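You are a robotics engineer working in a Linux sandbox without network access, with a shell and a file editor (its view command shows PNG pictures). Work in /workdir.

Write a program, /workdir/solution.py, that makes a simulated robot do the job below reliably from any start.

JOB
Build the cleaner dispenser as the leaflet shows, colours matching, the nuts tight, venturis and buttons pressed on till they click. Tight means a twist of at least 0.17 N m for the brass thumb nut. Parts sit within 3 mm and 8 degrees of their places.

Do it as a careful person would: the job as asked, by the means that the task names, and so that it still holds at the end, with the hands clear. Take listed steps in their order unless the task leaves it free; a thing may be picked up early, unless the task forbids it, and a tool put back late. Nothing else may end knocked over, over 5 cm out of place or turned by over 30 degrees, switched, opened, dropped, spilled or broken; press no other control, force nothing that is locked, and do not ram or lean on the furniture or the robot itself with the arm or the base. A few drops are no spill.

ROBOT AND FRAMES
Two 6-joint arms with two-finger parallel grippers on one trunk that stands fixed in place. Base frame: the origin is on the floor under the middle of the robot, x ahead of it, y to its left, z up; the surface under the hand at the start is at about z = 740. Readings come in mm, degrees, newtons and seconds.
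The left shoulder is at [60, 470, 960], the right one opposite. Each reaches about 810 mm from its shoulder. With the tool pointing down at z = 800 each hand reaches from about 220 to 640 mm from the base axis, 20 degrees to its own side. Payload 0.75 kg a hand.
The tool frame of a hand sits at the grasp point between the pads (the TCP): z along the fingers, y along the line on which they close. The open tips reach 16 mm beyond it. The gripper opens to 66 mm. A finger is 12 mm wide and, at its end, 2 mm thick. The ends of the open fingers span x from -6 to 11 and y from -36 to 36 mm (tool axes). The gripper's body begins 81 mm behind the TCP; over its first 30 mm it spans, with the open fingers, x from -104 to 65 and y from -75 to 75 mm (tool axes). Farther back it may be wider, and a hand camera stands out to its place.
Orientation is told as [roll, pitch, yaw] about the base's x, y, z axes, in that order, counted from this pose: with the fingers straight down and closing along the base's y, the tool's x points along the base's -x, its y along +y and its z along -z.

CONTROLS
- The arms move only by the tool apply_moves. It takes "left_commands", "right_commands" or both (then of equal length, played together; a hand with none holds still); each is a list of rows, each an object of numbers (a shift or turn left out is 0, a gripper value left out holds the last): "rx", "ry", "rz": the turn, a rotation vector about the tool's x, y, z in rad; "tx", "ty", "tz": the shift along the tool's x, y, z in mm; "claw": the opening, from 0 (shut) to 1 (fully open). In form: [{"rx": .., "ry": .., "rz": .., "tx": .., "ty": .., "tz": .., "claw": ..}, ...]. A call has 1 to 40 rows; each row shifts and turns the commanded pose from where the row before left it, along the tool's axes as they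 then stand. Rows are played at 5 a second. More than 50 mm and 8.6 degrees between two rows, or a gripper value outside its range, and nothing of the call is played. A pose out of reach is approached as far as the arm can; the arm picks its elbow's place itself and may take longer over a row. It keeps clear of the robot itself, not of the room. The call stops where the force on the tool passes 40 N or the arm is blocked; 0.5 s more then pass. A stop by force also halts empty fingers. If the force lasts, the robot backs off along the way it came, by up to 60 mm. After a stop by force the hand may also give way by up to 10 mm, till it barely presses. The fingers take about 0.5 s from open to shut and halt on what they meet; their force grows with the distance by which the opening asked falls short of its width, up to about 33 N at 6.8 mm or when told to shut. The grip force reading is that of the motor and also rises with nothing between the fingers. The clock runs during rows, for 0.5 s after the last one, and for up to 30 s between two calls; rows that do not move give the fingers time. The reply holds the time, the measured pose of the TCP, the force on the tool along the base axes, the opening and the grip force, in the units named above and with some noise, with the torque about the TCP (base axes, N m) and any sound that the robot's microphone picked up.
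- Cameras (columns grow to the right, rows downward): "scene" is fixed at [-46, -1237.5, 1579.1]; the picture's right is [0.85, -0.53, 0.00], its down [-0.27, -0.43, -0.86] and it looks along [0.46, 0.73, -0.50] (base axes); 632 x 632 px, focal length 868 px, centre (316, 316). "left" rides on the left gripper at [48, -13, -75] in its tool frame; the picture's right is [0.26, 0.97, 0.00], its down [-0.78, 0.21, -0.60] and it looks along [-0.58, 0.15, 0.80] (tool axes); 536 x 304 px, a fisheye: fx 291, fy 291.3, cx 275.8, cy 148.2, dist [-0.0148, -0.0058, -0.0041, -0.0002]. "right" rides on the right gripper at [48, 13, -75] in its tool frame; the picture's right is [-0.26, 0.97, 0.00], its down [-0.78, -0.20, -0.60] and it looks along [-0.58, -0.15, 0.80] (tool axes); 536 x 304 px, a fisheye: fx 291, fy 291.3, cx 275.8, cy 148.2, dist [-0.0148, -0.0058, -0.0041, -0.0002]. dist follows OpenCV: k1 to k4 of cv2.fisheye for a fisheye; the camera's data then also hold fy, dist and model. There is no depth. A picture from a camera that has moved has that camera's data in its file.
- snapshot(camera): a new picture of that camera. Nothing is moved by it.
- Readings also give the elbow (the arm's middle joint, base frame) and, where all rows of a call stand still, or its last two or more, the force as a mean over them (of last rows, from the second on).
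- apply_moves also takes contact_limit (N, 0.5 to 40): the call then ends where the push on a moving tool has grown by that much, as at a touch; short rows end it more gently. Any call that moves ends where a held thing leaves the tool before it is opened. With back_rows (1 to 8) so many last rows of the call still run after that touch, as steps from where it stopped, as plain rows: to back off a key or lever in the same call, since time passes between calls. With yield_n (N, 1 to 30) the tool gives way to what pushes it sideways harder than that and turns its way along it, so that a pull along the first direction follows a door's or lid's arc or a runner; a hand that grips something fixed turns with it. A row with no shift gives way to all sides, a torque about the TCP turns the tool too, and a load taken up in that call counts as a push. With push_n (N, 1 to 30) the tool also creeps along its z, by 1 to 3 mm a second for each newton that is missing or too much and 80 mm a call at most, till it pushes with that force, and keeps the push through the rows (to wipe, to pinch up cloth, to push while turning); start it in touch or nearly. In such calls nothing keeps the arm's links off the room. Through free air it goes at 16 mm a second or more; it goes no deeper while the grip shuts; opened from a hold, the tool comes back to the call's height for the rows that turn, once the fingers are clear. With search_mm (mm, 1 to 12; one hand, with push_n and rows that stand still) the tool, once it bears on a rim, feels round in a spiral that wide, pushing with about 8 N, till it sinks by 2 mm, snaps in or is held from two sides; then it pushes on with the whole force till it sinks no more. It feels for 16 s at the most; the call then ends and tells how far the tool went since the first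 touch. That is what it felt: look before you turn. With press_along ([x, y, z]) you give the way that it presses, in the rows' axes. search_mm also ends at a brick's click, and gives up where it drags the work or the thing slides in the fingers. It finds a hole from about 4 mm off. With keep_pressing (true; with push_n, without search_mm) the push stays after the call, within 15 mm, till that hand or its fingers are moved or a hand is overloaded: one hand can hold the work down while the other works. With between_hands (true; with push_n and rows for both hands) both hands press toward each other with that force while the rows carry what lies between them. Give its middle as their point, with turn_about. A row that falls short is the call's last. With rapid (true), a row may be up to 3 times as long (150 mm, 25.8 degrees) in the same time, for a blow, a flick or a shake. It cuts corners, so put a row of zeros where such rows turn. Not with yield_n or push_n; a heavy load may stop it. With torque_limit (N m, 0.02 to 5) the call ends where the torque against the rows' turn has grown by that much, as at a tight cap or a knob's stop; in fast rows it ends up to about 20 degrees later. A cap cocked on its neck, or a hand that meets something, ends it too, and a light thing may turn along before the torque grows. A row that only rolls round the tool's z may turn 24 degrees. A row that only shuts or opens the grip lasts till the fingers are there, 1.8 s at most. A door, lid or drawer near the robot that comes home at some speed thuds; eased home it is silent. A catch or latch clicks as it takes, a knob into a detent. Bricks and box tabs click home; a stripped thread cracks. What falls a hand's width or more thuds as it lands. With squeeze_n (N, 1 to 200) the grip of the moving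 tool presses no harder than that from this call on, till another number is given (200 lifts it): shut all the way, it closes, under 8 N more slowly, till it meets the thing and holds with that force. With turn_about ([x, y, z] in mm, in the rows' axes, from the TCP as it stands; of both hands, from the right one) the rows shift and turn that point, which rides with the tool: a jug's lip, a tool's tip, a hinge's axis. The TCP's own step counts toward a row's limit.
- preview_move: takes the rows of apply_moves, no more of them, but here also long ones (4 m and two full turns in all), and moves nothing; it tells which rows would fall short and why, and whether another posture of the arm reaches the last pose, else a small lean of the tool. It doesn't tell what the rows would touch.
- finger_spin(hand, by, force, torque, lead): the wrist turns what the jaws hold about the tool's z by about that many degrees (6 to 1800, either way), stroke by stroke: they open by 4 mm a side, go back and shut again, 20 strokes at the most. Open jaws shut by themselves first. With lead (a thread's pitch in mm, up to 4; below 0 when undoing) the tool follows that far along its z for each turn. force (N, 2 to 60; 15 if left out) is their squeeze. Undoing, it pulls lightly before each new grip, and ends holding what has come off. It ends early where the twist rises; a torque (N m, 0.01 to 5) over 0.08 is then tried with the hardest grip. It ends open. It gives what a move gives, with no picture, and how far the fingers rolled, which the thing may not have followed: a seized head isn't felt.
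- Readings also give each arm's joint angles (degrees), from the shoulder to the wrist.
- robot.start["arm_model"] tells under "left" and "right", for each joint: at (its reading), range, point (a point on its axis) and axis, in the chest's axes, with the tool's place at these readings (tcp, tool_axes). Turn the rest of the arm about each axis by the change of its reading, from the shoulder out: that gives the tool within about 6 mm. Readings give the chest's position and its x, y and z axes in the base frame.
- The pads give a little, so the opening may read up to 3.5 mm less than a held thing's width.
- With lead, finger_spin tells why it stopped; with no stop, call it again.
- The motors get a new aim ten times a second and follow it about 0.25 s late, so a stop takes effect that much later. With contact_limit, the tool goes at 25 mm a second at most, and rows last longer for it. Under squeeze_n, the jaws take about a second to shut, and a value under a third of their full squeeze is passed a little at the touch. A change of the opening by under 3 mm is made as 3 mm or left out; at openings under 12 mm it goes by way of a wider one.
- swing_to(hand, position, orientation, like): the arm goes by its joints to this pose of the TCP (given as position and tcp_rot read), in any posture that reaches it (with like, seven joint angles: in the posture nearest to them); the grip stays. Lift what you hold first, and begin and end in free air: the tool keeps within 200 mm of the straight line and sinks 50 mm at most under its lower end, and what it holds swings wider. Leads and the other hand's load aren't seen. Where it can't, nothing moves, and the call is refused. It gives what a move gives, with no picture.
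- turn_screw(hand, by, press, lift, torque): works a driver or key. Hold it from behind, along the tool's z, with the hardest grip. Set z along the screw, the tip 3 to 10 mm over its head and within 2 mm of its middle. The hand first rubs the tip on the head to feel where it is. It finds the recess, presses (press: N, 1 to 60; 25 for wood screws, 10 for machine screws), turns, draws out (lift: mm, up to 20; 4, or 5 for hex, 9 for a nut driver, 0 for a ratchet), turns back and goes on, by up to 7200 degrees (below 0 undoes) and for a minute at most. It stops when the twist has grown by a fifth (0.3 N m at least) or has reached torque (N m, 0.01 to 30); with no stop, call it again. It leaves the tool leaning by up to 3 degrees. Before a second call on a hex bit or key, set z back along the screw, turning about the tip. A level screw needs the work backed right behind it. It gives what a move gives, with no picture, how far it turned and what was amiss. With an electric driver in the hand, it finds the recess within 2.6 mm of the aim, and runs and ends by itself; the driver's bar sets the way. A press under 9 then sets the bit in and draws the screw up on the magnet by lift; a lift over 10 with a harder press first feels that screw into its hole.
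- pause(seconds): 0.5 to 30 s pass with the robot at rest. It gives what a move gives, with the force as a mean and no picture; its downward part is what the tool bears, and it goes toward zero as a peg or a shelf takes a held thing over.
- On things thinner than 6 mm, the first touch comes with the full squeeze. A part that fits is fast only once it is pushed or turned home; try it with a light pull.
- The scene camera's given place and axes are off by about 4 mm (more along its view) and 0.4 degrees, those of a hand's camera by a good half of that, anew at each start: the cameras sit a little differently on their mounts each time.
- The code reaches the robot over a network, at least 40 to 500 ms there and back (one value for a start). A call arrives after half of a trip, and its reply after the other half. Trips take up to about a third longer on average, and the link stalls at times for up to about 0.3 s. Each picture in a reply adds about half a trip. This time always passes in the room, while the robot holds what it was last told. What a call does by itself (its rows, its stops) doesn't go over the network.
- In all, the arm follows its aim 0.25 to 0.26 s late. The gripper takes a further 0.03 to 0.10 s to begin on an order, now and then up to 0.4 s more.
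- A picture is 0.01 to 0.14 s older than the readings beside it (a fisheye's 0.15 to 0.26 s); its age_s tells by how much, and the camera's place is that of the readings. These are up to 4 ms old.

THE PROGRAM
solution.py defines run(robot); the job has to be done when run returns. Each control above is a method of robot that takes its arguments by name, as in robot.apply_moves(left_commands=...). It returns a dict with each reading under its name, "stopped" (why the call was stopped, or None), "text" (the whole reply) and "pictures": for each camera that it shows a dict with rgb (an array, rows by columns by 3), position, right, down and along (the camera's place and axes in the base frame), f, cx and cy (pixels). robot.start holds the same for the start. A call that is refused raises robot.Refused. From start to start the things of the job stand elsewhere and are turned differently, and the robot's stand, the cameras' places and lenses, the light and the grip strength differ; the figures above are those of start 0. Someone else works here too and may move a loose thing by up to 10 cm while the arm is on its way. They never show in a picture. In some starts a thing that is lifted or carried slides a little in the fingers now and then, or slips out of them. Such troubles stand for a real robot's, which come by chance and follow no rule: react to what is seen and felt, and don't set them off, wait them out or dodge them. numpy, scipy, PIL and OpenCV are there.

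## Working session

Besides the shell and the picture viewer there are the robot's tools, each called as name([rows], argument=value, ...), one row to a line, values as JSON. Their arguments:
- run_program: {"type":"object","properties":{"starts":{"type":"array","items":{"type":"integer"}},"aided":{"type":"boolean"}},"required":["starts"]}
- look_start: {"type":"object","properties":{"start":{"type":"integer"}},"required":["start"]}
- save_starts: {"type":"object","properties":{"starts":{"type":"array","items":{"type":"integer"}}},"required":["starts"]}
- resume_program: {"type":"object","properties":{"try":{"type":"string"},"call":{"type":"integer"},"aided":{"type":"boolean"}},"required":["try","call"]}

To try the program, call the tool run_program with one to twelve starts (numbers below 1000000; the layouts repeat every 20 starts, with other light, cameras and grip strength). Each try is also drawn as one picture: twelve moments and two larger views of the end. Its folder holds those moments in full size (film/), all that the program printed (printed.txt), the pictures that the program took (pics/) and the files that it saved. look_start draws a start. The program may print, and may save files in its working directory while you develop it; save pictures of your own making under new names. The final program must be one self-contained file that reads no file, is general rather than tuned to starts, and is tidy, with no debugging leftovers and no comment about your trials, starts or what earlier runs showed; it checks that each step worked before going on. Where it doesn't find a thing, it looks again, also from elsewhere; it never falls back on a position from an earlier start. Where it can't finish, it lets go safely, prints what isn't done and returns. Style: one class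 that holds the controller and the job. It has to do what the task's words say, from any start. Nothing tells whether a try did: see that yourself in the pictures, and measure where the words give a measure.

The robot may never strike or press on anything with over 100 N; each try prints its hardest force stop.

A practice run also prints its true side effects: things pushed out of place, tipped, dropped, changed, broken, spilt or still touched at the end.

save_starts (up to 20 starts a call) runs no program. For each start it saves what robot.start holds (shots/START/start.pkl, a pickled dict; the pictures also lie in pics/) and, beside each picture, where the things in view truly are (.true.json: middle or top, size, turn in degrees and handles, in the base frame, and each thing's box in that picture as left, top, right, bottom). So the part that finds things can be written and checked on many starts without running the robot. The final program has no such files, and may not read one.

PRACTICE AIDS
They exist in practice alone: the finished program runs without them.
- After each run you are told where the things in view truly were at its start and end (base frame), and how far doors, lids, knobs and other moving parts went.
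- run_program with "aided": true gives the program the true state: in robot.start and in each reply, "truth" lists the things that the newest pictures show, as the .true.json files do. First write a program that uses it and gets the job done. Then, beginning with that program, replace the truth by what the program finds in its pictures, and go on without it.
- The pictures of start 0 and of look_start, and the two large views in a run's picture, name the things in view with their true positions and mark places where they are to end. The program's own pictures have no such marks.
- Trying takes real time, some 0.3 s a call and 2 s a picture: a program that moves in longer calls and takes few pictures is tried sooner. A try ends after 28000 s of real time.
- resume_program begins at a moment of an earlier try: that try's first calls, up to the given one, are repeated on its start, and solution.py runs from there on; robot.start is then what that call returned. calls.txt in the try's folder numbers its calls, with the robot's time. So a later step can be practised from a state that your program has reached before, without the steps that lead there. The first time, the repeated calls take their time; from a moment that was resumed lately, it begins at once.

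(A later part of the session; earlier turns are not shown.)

run_program(starts=[0,1,4,8,9,11,12,13,15,17,18,19], aided=true)

```text
start 0: the program ran to its end; ended at 1302 s after 753 calls; force stops 4, the hardest at 46 N; side effects: none; picture: runs/043_start0/film.png
truly, at the start (base frame, mm): dispenser chassis middle [560.0, -93.0, 771.0], turned -79.0 degrees; red piston middle [632.0, 95.0, 770.0], turned 80.0 degrees; yellow metering tip middle [676.0, 148.0, 758.0], turned 89.0 degrees; return spring middle [371.0, -312.0, 751.0], turned 88.0 degrees; blue piston middle [520.0, 115.0, 770.0], turned 84.0 degrees; purple metering tip middle [678.0, 228.0, 758.0], turned 89.0 degrees; return spring middle [528.0, -299.0, 751.0], turned 90.0 degrees; green piston middle [581.0, 111.0, 770.0], turned 85.0 degrees; orange metering tip middle [677.0, 188.0, 758.0], turned 89.0 degrees; return spring middle [370.0, -356.0, 751.0], turned 64.0 degrees; valve cover middle [679.0, -482.0, 747.0], turned -86.0 degrees; venturi middle [391.0, 62.0, 756.0], turned -94.0 degrees; red push button middle [415.0, -413.0, 749.0], turned 101.0 degrees; venturi middle [437.0, 118.0, 756.0], turned -96.0 degrees; blue push button middle [481.0, -299.0, 749.0], turned 74.0 degrees; venturi middle [475.0, 206.0, 756.0], turned -55.0 degrees
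truly, at the end (base frame, mm): dispenser chassis middle [293.0, -16.0, 771.0], turned -114.0 degrees; red piston middle [359.0, 21.0, 790.0], turned 55.0 degrees; yellow metering tip middle [676.0, 148.0, 758.0], turned 89.0 degrees; return spring middle [371.0, -312.0, 751.0], turned 88.0 degrees; blue piston middle [331.0, -41.0, 790.0], turned 43.0 degrees; purple metering tip middle [678.0, 228.0, 758.0], turned 89.0 degrees; return spring middle [528.0, -299.0, 751.0], turned 90.0 degrees; green piston middle [303.0, -103.0, 790.0], turned 45.0 degrees; orange metering tip middle [677.0, 188.0, 758.0], turned 89.0 degrees; return spring middle [370.0, -356.0, 751.0], turned 64.0 degrees; valve cover middle [331.0, -40.0, 778.0], turned 66.0 degrees; venturi middle [341.0, 191.0, 756.0], turned -91.0 degrees; red push button middle [415.0, -413.0, 749.0], turned 101.0 degrees; venturi middle [246.0, -78.0, 764.0], turned -114.0 degrees; blue push button middle [481.0, -299.0, 749.0], turned 74.0 degrees; venturi middle [475.0, 206.0, 756.0], turned -55.0 degrees
9 setbacks;

start 1: the program ran to its end; ended at 952 s after 645 calls; force stops 2, the hardest at 40 N; side effects: none; picture: runs/043_start1/film.png
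truly, at the start (base frame, mm): dispenser chassis middle [553.0, 7.0, 771.0], turned -82.0 degrees; red piston middle [579.0, 262.0, 770.0], turned 108.0 degrees; yellow metering tip middle [675.0, 242.0, 758.0], turned 82.0 degrees; return spring middle [362.0, -127.0, 751.0], turned 126.0 degrees; blue piston middle [625.0, 341.0, 770.0], turned 87.0 degrees; purple metering tip middle [686.0, 321.0, 758.0], turned 82.0 degrees; return spring middle [407.0, -221.0, 751.0], turned 72.0 degrees; green piston middle [531.0, 212.0, 770.0], turned 94.0 degrees; orange metering tip middle [681.0, 282.0, 758.0], turned 82.0 degrees; return spring middle [514.0, -250.0, 751.0], turned 118.0 degrees; valve cover middle [669.0, -335.0, 747.0], turned -90.0 degrees; venturi middle [368.0, 140.0, 756.0], turned -84.0 degrees; red push button middle [545.0, -371.0, 749.0], turned 91.0 degrees; venturi middle [428.0, 199.0, 756.0], turned -94.0 degrees; blue push button middle [410.0, -171.0, 749.0], turned 115.0 degrees; venturi middle [402.0, 318.0, 756.0], turned -126.0 degrees
truly, at the end (base frame, mm): dispenser chassis middle [311.0, -15.0, 771.0], turned -94.0 degrees; red piston middle [360.0, 42.0, 790.0], turned 77.0 degrees; yellow metering tip middle [675.0, 242.0, 758.0], turned 82.0 degrees; blue piston middle [355.0, -26.0, 790.0], turned 33.0 degrees; purple metering tip middle [686.0, 321.0, 758.0], turned 82.0 degrees; return spring middle [407.0, -221.0, 751.0], turned 72.0 degrees; green piston middle [351.0, -94.0, 790.0], turned 55.0 degrees; orange metering tip middle [681.0, 282.0, 758.0], turned 82.0 degrees; return spring middle [514.0, -250.0, 751.0], turned 118.0 degrees; valve cover middle [356.0, -26.0, 778.0], turned -94.0 degrees; venturi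 middle [293.0, 194.0, 756.0], turned -90.0 degrees; red push button middle [545.0, -371.0, 749.0], turned 91.0 degrees; venturi middle [428.0, 199.0, 756.0], turned -94.0 degrees; blue push button middle [463.0, -284.0, 749.0], turned 103.0 degrees; venturi middle [288.0, -90.0, 764.0], turned -94.0 degrees; green push button middle [537.0, -302.0, 749.0], turned 83.0 degrees
6 setbacks;

start 4: the program ran to its end; ended at 936 s after 516 calls; force stops 0; side effects: none; picture: runs/043_start4/film.png
truly, at the start (base frame, mm): dispenser chassis middle [520.0, -13.0, 771.0], turned -81.0 degrees; red piston middle [558.0, 241.0, 770.0], turned 121.0 degrees; yellow metering tip middle [705.0, 256.0, 758.0], turned 99.0 degrees; return spring middle [463.0, -244.0, 751.0], turned 70.0 degrees; blue piston middle [611.0, 349.0, 770.0], turned 93.0 degrees; purple metering tip middle [693.0, 335.0, 758.0], turned 99.0 degrees; return spring middle [376.0, -225.0, 751.0], turned 54.0 degrees; green piston middle [618.0, 216.0, 770.0], turned 65.0 degrees; orange metering tip middle [699.0, 296.0, 758.0], turned 99.0 degrees; return spring middle [384.0, -339.0, 751.0], turned 129.0 degrees; valve cover middle [693.0, -371.0, 747.0], turned -82.0 degrees; venturi middle [359.0, 134.0, 756.0], turned -51.0 degrees; red push button middle [510.0, -384.0, 749.0], turned 101.0 degrees; venturi middle [462.0, 236.0, 756.0], turned -111.0 degrees; blue push button middle [597.0, -285.0, 749.0], turned 76.0 degrees; venturi middle [503.0, 306.0, 756.0], turned -84.0 degrees
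truly, at the end (base frame, mm): dispenser chassis middle [296.0, -7.0, 771.0], turned -100.0 degrees; red piston middle [350.0, 44.0, 790.0], turned 95.0 degrees; yellow metering tip middle [705.0, 256.0, 758.0], turned 99.0 degrees; return spring middle [463.0, -244.0, 751.0], turned 70.0 degrees; blue piston middle [339.0, -23.0, 790.0], turned 52.0 degrees; purple metering tip middle [693.0, 335.0, 758.0], turned 99.0 degrees; return spring middle [376.0, -225.0, 751.0], turned 54.0 degrees; green piston middle [328.0, -90.0, 790.0], turned 25.0 degrees; orange metering tip middle [699.0, 296.0, 758.0], turned 99.0 degrees; return spring middle [384.0, -339.0, 751.0], turned 129.0 degrees; valve cover middle [339.0, -23.0, 778.0], turned -100.0 degrees; venturi middle [352.0, 196.0, 756.0], turned -90.0 degrees; red push button middle [510.0, -384.0, 749.0], turned 101.0 degrees; venturi middle [266.0, -79.0, 764.0], turned -99.0 degrees; blue push button middle [525.0, -298.0, 749.0], turned 76.0 degrees; venturi middle [503.0, 306.0, 756.0], turned -84.0 degrees
1 setbacks;

start 8: the program ran to its end; ended at 1005 s after 683 calls; force stops 4, the hardest at 40 N; side effects: none; picture: runs/043_start8/film.png
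truly, at the start (base frame, mm): dispenser chassis middle [563.0, -21.0, 771.0], turned -105.0 degrees; red piston middle [495.0, 185.0, 770.0], turned 128.0 degrees; yellow metering tip middle [682.0, 243.0, 758.0], turned 55.0 degrees; return spring middle [403.0, -150.0, 751.0], turned 104.0 degrees; blue piston middle [456.0, 311.0, 770.0], turned 75.0 degrees; purple metering tip middle [728.0, 308.0, 758.0], turned 55.0 degrees; return spring middle [472.0, -247.0, 751.0], turned 65.0 degrees; green piston middle [592.0, 191.0, 770.0], turned 125.0 degrees; orange metering tip middle [705.0, 275.0, 758.0], turned 55.0 degrees; return spring middle [386.0, -346.0, 751.0], turned 121.0 degrees; valve cover middle [659.0, -361.0, 747.0], turned -92.0 degrees; venturi middle [378.0, 159.0, 756.0], turned -92.0 degrees; red push button middle [513.0, -401.0, 749.0], turned 115.0 degrees; venturi middle [500.0, 233.0, 756.0], turned -90.0 degrees; blue push button middle [537.0, -219.0, 749.0], turned 61.0 degrees; venturi middle [554.0, 369.0, 756.0], turned -76.0 degrees
truly, at the end (base frame, mm): dispenser chassis middle [299.0, -3.0, 771.0], turned -85.0 degrees; red piston middle [339.0, 61.0, 790.0], turned 104.0 degrees; yellow metering tip middle [682.0, 243.0, 758.0], turned 55.0 degrees; blue piston middle [345.0, -7.0, 790.0], turned 36.0 degrees; purple metering tip middle [728.0, 308.0, 758.0], turned 55.0 degrees; return spring middle [472.0, -247.0, 751.0], turned 65.0 degrees; green piston middle [350.0, -75.0, 790.0], turned 106.0 degrees; orange metering tip middle [705.0, 275.0, 758.0], turned 55.0 degrees; valve cover middle [345.0, -6.0, 778.0], turned -85.0 degrees; venturi middle [376.0, 193.0, 756.0], turned -90.0 degrees; red push button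 middle [513.0, -401.0, 749.0], turned 115.0 degrees; venturi middle [500.0, 233.0, 756.0], turned -90.0 degrees; blue push button middle [537.0, -219.0, 749.0], turned 61.0 degrees; venturi middle [288.0, -80.0, 764.0], turned -85.0 degrees; green push button middle [517.0, -302.0, 749.0], turned 91.0 degrees; brass thumb nut middle [562.0, -269.0, 747.0], turned 89.0 degrees
7 setbacks;

start 9: the program ran to its end; ended at 328 s after 156 calls; force stops 0; side effects: none; picture: runs/043_start9/film.png
truly, at the start (base frame, mm): dispenser chassis middle [568.0, -96.0, 771.0], turned -73.0 degrees; red piston middle [564.0, 173.0, 770.0], turned 95.0 degrees; yellow metering tip middle [646.0, 154.0, 758.0], turned 85.0 degrees; return spring middle [327.0, -268.0, 751.0], turned 123.0 degrees; blue piston middle [515.0, 143.0, 770.0], turned 70.0 degrees; purple metering tip middle [653.0, 234.0, 758.0], turned 85.0 degrees; return spring middle [412.0, -360.0, 751.0], turned 55.0 degrees; green piston middle [570.0, 106.0, 770.0], turned 94.0 degrees; orange metering tip middle [650.0, 194.0, 758.0], turned 85.0 degrees; return spring middle [458.0, -481.0, 751.0], turned 102.0 degrees; valve cover middle [703.0, -457.0, 747.0], turned -92.0 degrees; venturi middle [382.0, 6.0, 756.0], turned -112.0 degrees; red push button middle [595.0, -448.0, 749.0], turned 85.0 degrees; venturi middle [378.0, 72.0, 756.0], turned -88.0 degrees; blue push button middle [501.0, -293.0, 749.0], turned 69.0 degrees; venturi middle [480.0, 201.0, 756.0], turned -110.0 degrees
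truly, at the end (base frame, mm): dispenser chassis middle [568.0, -96.0, 771.0], turned -73.0 degrees; red piston middle [564.0, 173.0, 770.0], turned 95.0 degrees; yellow metering tip middle [646.0, 154.0, 758.0], turned 85.0 degrees; return spring middle [327.0, -268.0, 751.0], turned 123.0 degrees; blue piston middle [515.0, 143.0, 770.0], turned 70.0 degrees; purple metering tip middle [653.0, 234.0, 758.0], turned 85.0 degrees; return spring middle [412.0, -360.0, 751.0], turned 55.0 degrees; green piston middle [570.0, 106.0, 770.0], turned 94.0 degrees; orange metering tip middle [650.0, 194.0, 758.0], turned 85.0 degrees; return spring middle [458.0, -481.0, 751.0], turned 102.0 degrees; valve cover middle [703.0, -457.0, 747.0], turned -92.0 degrees; venturi middle [382.0, 6.0, 756.0], turned -112.0 degrees; red push button middle [595.0, -448.0, 749.0], turned 85.0 degrees; venturi middle [378.0, 72.0, 756.0], turned -88.0 degrees; blue push button middle [501.0, -293.0, 749.0], turned 69.0 degrees; venturi middle [480.0, 201.0, 756.0], turned -110.0 degrees
8 setbacks; Traceback (most recent call last):

start 11: the program ran to its end; ended at 789 s after 393 calls; force stops 6, the hardest at 40 N; side effects: none; picture: runs/043_start11/film.png
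truly, at the start (base frame, mm): dispenser chassis middle [551.0, -1.0, 771.0], turned -111.0 degrees; red piston middle [614.0, 258.0, 770.0], turned 96.0 degrees; yellow metering tip middle [665.0, 245.0, 758.0], turned 78.0 degrees; return spring middle [361.0, -182.0, 751.0], turned 62.0 degrees; blue piston middle [519.0, 342.0, 770.0], turned 77.0 degrees; purple metering tip middle [681.0, 323.0, 758.0], turned 78.0 degrees; return spring middle [362.0, -284.0, 751.0], turned 118.0 degrees; green piston middle [583.0, 202.0, 770.0], turned 83.0 degrees; orange metering tip middle [673.0, 284.0, 758.0], turned 78.0 degrees; return spring middle [417.0, -337.0, 751.0], turned 96.0 degrees; valve cover middle [662.0, -366.0, 747.0], turned -94.0 degrees; venturi middle [513.0, 203.0, 756.0], turned -108.0 degrees; red push button middle [549.0, -384.0, 749.0], turned 92.0 degrees; venturi middle [517.0, 262.0, 756.0], turned -85.0 degrees; blue push button middle [504.0, -252.0, 749.0], turned 87.0 degrees; venturi middle [383.0, 303.0, 756.0], turned -114.0 degrees
truly, at the end (base frame, mm): dispenser chassis middle [293.0, -2.0, 771.0], turned -87.0 degrees; red piston middle [334.0, 61.0, 790.0], turned 55.0 degrees; yellow metering tip middle [665.0, 245.0, 758.0], turned 78.0 degrees; return spring middle [361.0, -182.0, 751.0], turned 62.0 degrees; blue piston middle [338.0, -7.0, 790.0], turned 36.0 degrees; purple metering tip middle [681.0, 323.0, 758.0], turned 78.0 degrees; green piston middle [342.0, -74.0, 790.0], turned 57.0 degrees; orange metering tip middle [673.0, 284.0, 758.0], turned 78.0 degrees; return spring middle [417.0, -337.0, 751.0], turned 96.0 degrees; valve cover middle [627.0, -419.0, 747.0], turned -90.0 degrees; venturi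 middle [513.0, 203.0, 756.0], turned -108.0 degrees; red push button middle [549.0, -384.0, 749.0], turned 92.0 degrees; venturi middle [517.0, 262.0, 756.0], turned -85.0 degrees; venturi middle [280.0, -78.0, 764.0], turned -87.0 degrees; green push button middle [545.0, -326.0, 749.0], turned 94.0 degrees; brass thumb nut middle [559.0, -198.0, 747.0], turned 104.0 degrees
8 setbacks; Traceback (most recent call last):

start 12: the program ran to its end; ended at 754 s after 470 calls; force stops 0; side effects: none; picture: runs/043_start12/film.png
truly, at the start (base frame, mm): dispenser chassis middle [510.0, -9.0, 771.0], turned -108.0 degrees; red piston middle [539.0, 291.0, 770.0], turned 120.0 degrees; yellow metering tip middle [658.0, 239.0, 758.0], turned 92.0 degrees; return spring middle [467.0, -221.0, 751.0], turned 51.0 degrees; blue piston middle [601.0, 354.0, 770.0], turned 96.0 degrees; purple metering tip middle [655.0, 319.0, 758.0], turned 92.0 degrees; return spring middle [427.0, -233.0, 751.0], turned 123.0 degrees; green piston middle [678.0, 113.0, 770.0], turned 121.0 degrees; orange metering tip middle [657.0, 279.0, 758.0], turned 92.0 degrees; return spring middle [469.0, -305.0, 751.0], turned 52.0 degrees; valve cover middle [664.0, -384.0, 747.0], turned -86.0 degrees; venturi middle [413.0, 200.0, 756.0], turned -97.0 degrees; red push button middle [511.0, -368.0, 749.0], turned 118.0 degrees; venturi middle [520.0, 214.0, 756.0], turned -111.0 degrees; blue push button middle [532.0, -203.0, 749.0], turned 94.0 degrees; venturi middle [531.0, 356.0, 756.0], turned -95.0 degrees
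truly, at the end (base frame, mm): dispenser chassis middle [298.0, -2.0, 771.0], turned -87.0 degrees; red piston middle [339.0, 61.0, 790.0], turned 79.0 degrees; yellow metering tip middle [658.0, 239.0, 758.0], turned 92.0 degrees; return spring middle [467.0, -221.0, 751.0], turned 51.0 degrees; blue piston middle [343.0, -7.0, 790.0], turned 57.0 degrees; purple metering tip middle [655.0, 319.0, 758.0], turned 92.0 degrees; return spring middle [427.0, -233.0, 751.0], turned 123.0 degrees; green piston middle [347.0, -75.0, 790.0], turned 96.0 degrees; orange metering tip middle [657.0, 279.0, 758.0], turned 92.0 degrees; return spring middle [469.0, -305.0, 751.0], turned 52.0 degrees; valve cover middle [344.0, -7.0, 778.0], turned -87.0 degrees; venturi middle [413.0, 200.0, 756.0], turned -97.0 degrees; red push button middle [511.0, -368.0, 749.0], turned 118.0 degrees; venturi middle [285.0, -79.0, 764.0], turned -86.0 degrees; blue push button middle [532.0, -203.0, 749.0], turned 94.0 degrees; venturi middle [531.0, 356.0, 756.0], turned -95.0 degrees
1 setbacks;

start 13: the program ran to its end; ended at 1089 s after 637 calls; force stops 1, the hardest at 40 N; side effects: none; picture: runs/043_start13/film.png
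truly, at the start (base frame, mm): dispenser chassis middle [546.0, -12.0, 771.0], turned -104.0 degrees; red piston middle [526.0, 224.0, 770.0], turned 106.0 degrees; yellow metering tip middle [706.0, 252.0, 758.0], turned 115.0 degrees; return spring middle [478.0, -221.0, 751.0], turned 61.0 degrees; blue piston middle [514.0, 290.0, 770.0], turned 125.0 degrees; purple metering tip middle [672.0, 324.0, 758.0], turned 115.0 degrees; return spring middle [594.0, -205.0, 751.0], turned 59.0 degrees; green piston middle [577.0, 184.0, 770.0], turned 70.0 degrees; orange metering tip middle [689.0, 288.0, 758.0], turned 115.0 degrees; return spring middle [333.0, -281.0, 751.0], turned 78.0 degrees; valve cover middle [667.0, -329.0, 747.0], turned -93.0 degrees; venturi middle [361.0, 86.0, 756.0], turned -86.0 degrees; red push button middle [528.0, -409.0, 749.0], turned 87.0 degrees; venturi middle [398.0, 234.0, 756.0], turned -91.0 degrees; blue push button middle [539.0, -227.0, 749.0], turned 98.0 degrees; venturi middle [406.0, 331.0, 756.0], turned -53.0 degrees
truly, at the end (base frame, mm): dispenser chassis middle [299.0, 6.0, 771.0], turned -82.0 degrees; red piston middle [335.0, 72.0, 790.0], turned 87.0 degrees; yellow metering tip middle [706.0, 252.0, 758.0], turned 115.0 degrees; return spring middle [478.0, -221.0, 751.0], turned 61.0 degrees; blue piston middle [345.0, 4.0, 790.0], turned 87.0 degrees; purple metering tip middle [672.0, 324.0, 758.0], turned 115.0 degrees; return spring middle [530.0, -147.0, 751.0], turned 61.0 degrees; green piston middle [354.0, -63.0, 790.0], turned 22.0 degrees; orange metering tip middle [689.0, 288.0, 758.0], turned 115.0 degrees; valve cover middle [344.0, 3.0, 778.0], turned -82.0 degrees; venturi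 middle [281.0, 194.0, 756.0], turned -90.0 degrees; red push button middle [528.0, -409.0, 749.0], turned 87.0 degrees; venturi middle [293.0, -72.0, 764.0], turned -82.0 degrees; blue push button middle [539.0, -227.0, 749.0], turned 98.0 degrees; venturi middle [406.0, 331.0, 756.0], turned -53.0 degrees; green push button middle [529.0, -311.0, 749.0], turned 64.0 degrees
7 setbacks;

start 15: the program ran to its end; ended at 851 s after 544 calls; force stops 0; side effects: none; picture: runs/043_start15/film.png
truly, at the start (base frame, mm): dispenser chassis middle [553.0, -18.0, 771.0], turned -98.0 degrees; red piston middle [515.0, 186.0, 770.0], turned 89.0 degrees; yellow metering tip middle [691.0, 241.0, 758.0], turned 82.0 degrees; return spring middle [418.0, -190.0, 751.0], turned 57.0 degrees; blue piston middle [494.0, 299.0, 770.0], turned 102.0 degrees; purple metering tip middle [703.0, 320.0, 758.0], turned 82.0 degrees; return spring middle [515.0, -308.0, 751.0], turned 114.0 degrees; green piston middle [619.0, 225.0, 770.0], turned 73.0 degrees; orange metering tip middle [697.0, 280.0, 758.0], turned 82.0 degrees; return spring middle [473.0, -323.0, 751.0], turned 79.0 degrees; valve cover middle [662.0, -354.0, 747.0], turned -92.0 degrees; venturi middle [359.0, 85.0, 756.0], turned -87.0 degrees; red push button middle [404.0, -246.0, 749.0], turned 125.0 degrees; venturi middle [419.0, 264.0, 756.0], turned -112.0 degrees; blue push button middle [528.0, -237.0, 749.0], turned 105.0 degrees; venturi middle [534.0, 366.0, 756.0], turned -70.0 degrees
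truly, at the end (base frame, mm): dispenser chassis middle [293.0, -14.0, 771.0], turned -108.0 degrees; red piston middle [354.0, 29.0, 790.0], turned 61.0 degrees; yellow metering tip middle [691.0, 241.0, 758.0], turned 82.0 degrees; return spring middle [345.0, -215.0, 751.0], turned 56.0 degrees; blue piston middle [334.0, -36.0, 790.0], turned 55.0 degrees; purple metering tip middle [703.0, 320.0, 758.0], turned 82.0 degrees; return spring middle [515.0, -308.0, 751.0], turned 114.0 degrees; green piston middle [313.0, -100.0, 790.0], turned 39.0 degrees; orange metering tip middle [697.0, 280.0, 758.0], turned 82.0 degrees; return spring middle [473.0, -323.0, 751.0], turned 79.0 degrees; valve cover middle [334.0, -36.0, 778.0], turned -108.0 degrees; venturi middle [365.0, 190.0, 756.0], turned -90.0 degrees; red push button middle [404.0, -246.0, 749.0], turned 125.0 degrees; venturi middle [253.0, -82.0, 764.0], turned -108.0 degrees; blue push button middle [528.0, -237.0, 749.0], turned 105.0 degrees; venturi middle [534.0, 366.0, 756.0], turned -70.0 degrees
1 setbacks;

start 17: the program ran to its end; ended at 762 s after 483 calls; force stops 0; side effects: none; picture: runs/043_start17/film.png
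truly, at the start (base frame, mm): dispenser chassis middle [507.0, -54.0, 771.0], turned -105.0 degrees; red piston middle [520.0, 267.0, 770.0], turned 91.0 degrees; yellow metering tip middle [657.0, 213.0, 758.0], turned 94.0 degrees; return spring middle [517.0, -314.0, 751.0], turned 98.0 degrees; blue piston middle [462.0, 286.0, 770.0], turned 111.0 degrees; purple metering tip middle [651.0, 293.0, 758.0], turned 94.0 degrees; return spring middle [430.0, -305.0, 751.0], turned 98.0 degrees; green piston middle [676.0, 114.0, 770.0], turned 98.0 degrees; orange metering tip middle [654.0, 253.0, 758.0], turned 94.0 degrees; return spring middle [360.0, -296.0, 751.0], turned 77.0 degrees; valve cover middle [711.0, -367.0, 747.0], turned -88.0 degrees; venturi middle [504.0, 179.0, 756.0], turned -89.0 degrees; red push button middle [550.0, -366.0, 749.0], turned 67.0 degrees; venturi middle [396.0, 168.0, 756.0], turned -97.0 degrees; blue push button middle [507.0, -247.0, 749.0], turned 83.0 degrees; venturi middle [516.0, 360.0, 756.0], turned -74.0 degrees
truly, at the end (base frame, mm): dispenser chassis middle [293.0, -12.0, 771.0], turned -108.0 degrees; red piston middle [354.0, 32.0, 790.0], turned 61.0 degrees; yellow metering tip middle [657.0, 213.0, 758.0], turned 94.0 degrees; return spring middle [517.0, -314.0, 751.0], turned 98.0 degrees; blue piston middle [333.0, -33.0, 790.0], turned 79.0 degrees; purple metering tip middle [651.0, 293.0, 758.0], turned 94.0 degrees; return spring middle [430.0, -305.0, 751.0], turned 98.0 degrees; green piston middle [313.0, -98.0, 790.0], turned 65.0 degrees; orange metering tip middle [654.0, 253.0, 758.0], turned 94.0 degrees; return spring middle [360.0, -296.0, 751.0], turned 77.0 degrees; valve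 cover middle [334.0, -33.0, 778.0], turned -108.0 degrees; venturi middle [504.0, 179.0, 756.0], turned -89.0 degrees; red push button middle [550.0, -366.0, 749.0], turned 67.0 degrees; venturi middle [396.0, 168.0, 756.0], turned -97.0 degrees; blue push button middle [507.0, -247.0, 749.0], turned 83.0 degrees; venturi middle [253.0, -79.0, 764.0], turned -107.0 degrees
1 setbacks;

start 18: the program ran to its end; ended at 723 s after 453 calls; force stops 0; side effects: none; picture: runs/043_start18/film.png
truly, at the start (base frame, mm): dispenser chassis middle [527.0, -26.0, 771.0], turned -103.0 degrees; red piston middle [555.0, 237.0, 770.0], turned 92.0 degrees; yellow metering tip middle [654.0, 203.0, 758.0], turned 66.0 degrees; return spring middle [390.0, -217.0, 751.0], turned 63.0 degrees; blue piston middle [626.0, 336.0, 770.0], turned 71.0 degrees; purple metering tip middle [686.0, 276.0, 758.0], turned 66.0 degrees; return spring middle [454.0, -289.0, 751.0], turned 94.0 degrees; green piston middle [510.0, 166.0, 770.0], turned 74.0 degrees; orange metering tip middle [670.0, 239.0, 758.0], turned 66.0 degrees; return spring middle [405.0, -257.0, 751.0], turned 114.0 degrees; valve cover middle [674.0, -357.0, 747.0], turned -85.0 degrees; venturi middle [434.0, 181.0, 756.0], turned -73.0 degrees; red push button middle [531.0, -388.0, 749.0], turned 60.0 degrees; venturi middle [436.0, 252.0, 756.0], turned -112.0 degrees; blue push button middle [524.0, -228.0, 749.0], turned 112.0 degrees; venturi middle [489.0, 338.0, 756.0], turned -94.0 degrees
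truly, at the end (base frame, mm): dispenser chassis middle [294.0, -13.0, 771.0], turned -104.0 degrees; red piston middle [352.0, 34.0, 790.0], turned 64.0 degrees; yellow metering tip middle [654.0, 203.0, 758.0], turned 66.0 degrees; return spring middle [390.0, -217.0, 751.0], turned 63.0 degrees; blue piston middle [336.0, -32.0, 790.0], turned 24.0 degrees; purple metering tip middle [686.0, 276.0, 758.0], turned 66.0 degrees; return spring middle [454.0, -289.0, 751.0], turned 94.0 degrees; green piston middle [318.0, -98.0, 790.0], turned 43.0 degrees; orange metering tip middle [670.0, 239.0, 758.0], turned 66.0 degrees; return spring middle [405.0, -257.0, 751.0], turned 114.0 degrees; valve cover middle [336.0, -32.0, 778.0], turned -105.0 degrees; venturi middle [434.0, 181.0, 756.0], turned -73.0 degrees; red push button middle [531.0, -388.0, 749.0], turned 60.0 degrees; venturi middle [258.0, -83.0, 764.0], turned -104.0 degrees; blue push button middle [524.0, -228.0, 749.0], turned 112.0 degrees; venturi middle [489.0, 338.0, 756.0], turned -94.0 degrees
1 setbacks;

start 19: the program ran to its end; ended at 200 s after 119 calls; force stops 0; side effects: none; picture: runs/043_start19/film.png
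truly, at the start (base frame, mm): dispenser chassis middle [546.0, -32.0, 771.0], turned -87.0 degrees; red piston middle [540.0, 198.0, 770.0], turned 88.0 degrees; yellow metering tip middle [658.0, 189.0, 758.0], turned 88.0 degrees; return spring middle [391.0, -168.0, 751.0], turned 77.0 degrees; blue piston middle [605.0, 306.0, 770.0], turned 55.0 degrees; purple metering tip middle [661.0, 269.0, 758.0], turned 88.0 degrees; return spring middle [483.0, -330.0, 751.0], turned 75.0 degrees; green piston middle [600.0, 241.0, 770.0], turned 59.0 degrees; orange metering tip middle [660.0, 229.0, 758.0], turned 88.0 degrees; return spring middle [396.0, -374.0, 751.0], turned 114.0 degrees; valve cover middle [669.0, -335.0, 747.0], turned -90.0 degrees; venturi middle [456.0, 161.0, 756.0], turned -117.0 degrees; red push button middle [413.0, -271.0, 749.0], turned 108.0 degrees; venturi middle [478.0, 263.0, 756.0], turned -72.0 degrees; blue push button middle [550.0, -235.0, 749.0], turned 81.0 degrees; venturi middle [477.0, 356.0, 756.0], turned -64.0 degrees
truly, at the end (base frame, mm): dispenser chassis middle [546.0, -32.0, 771.0], turned -87.0 degrees; red piston middle [540.0, 198.0, 770.0], turned 88.0 degrees; yellow metering tip middle [658.0, 189.0, 758.0], turned 88.0 degrees; return spring middle [391.0, -168.0, 751.0], turned 77.0 degrees; blue piston middle [605.0, 306.0, 770.0], turned 55.0 degrees; purple metering tip middle [661.0, 269.0, 758.0], turned 88.0 degrees; return spring middle [483.0, -330.0, 751.0], turned 75.0 degrees; green piston middle [600.0, 241.0, 770.0], turned 59.0 degrees; orange metering tip middle [660.0, 229.0, 758.0], turned 88.0 degrees; return spring middle [396.0, -374.0, 751.0], turned 114.0 degrees; valve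 cover middle [669.0, -335.0, 747.0], turned -90.0 degrees; venturi middle [456.0, 161.0, 756.0], turned -117.0 degrees; red push button middle [413.0, -271.0, 749.0], turned 108.0 degrees; venturi middle [478.0, 263.0, 756.0], turned -72.0 degrees; blue push button middle [550.0, -235.0, 749.0], turned 81.0 degrees; venturi middle [477.0, 356.0, 756.0], turned -64.0 degrees
8 setbacks; Traceback (most recent call last):
```

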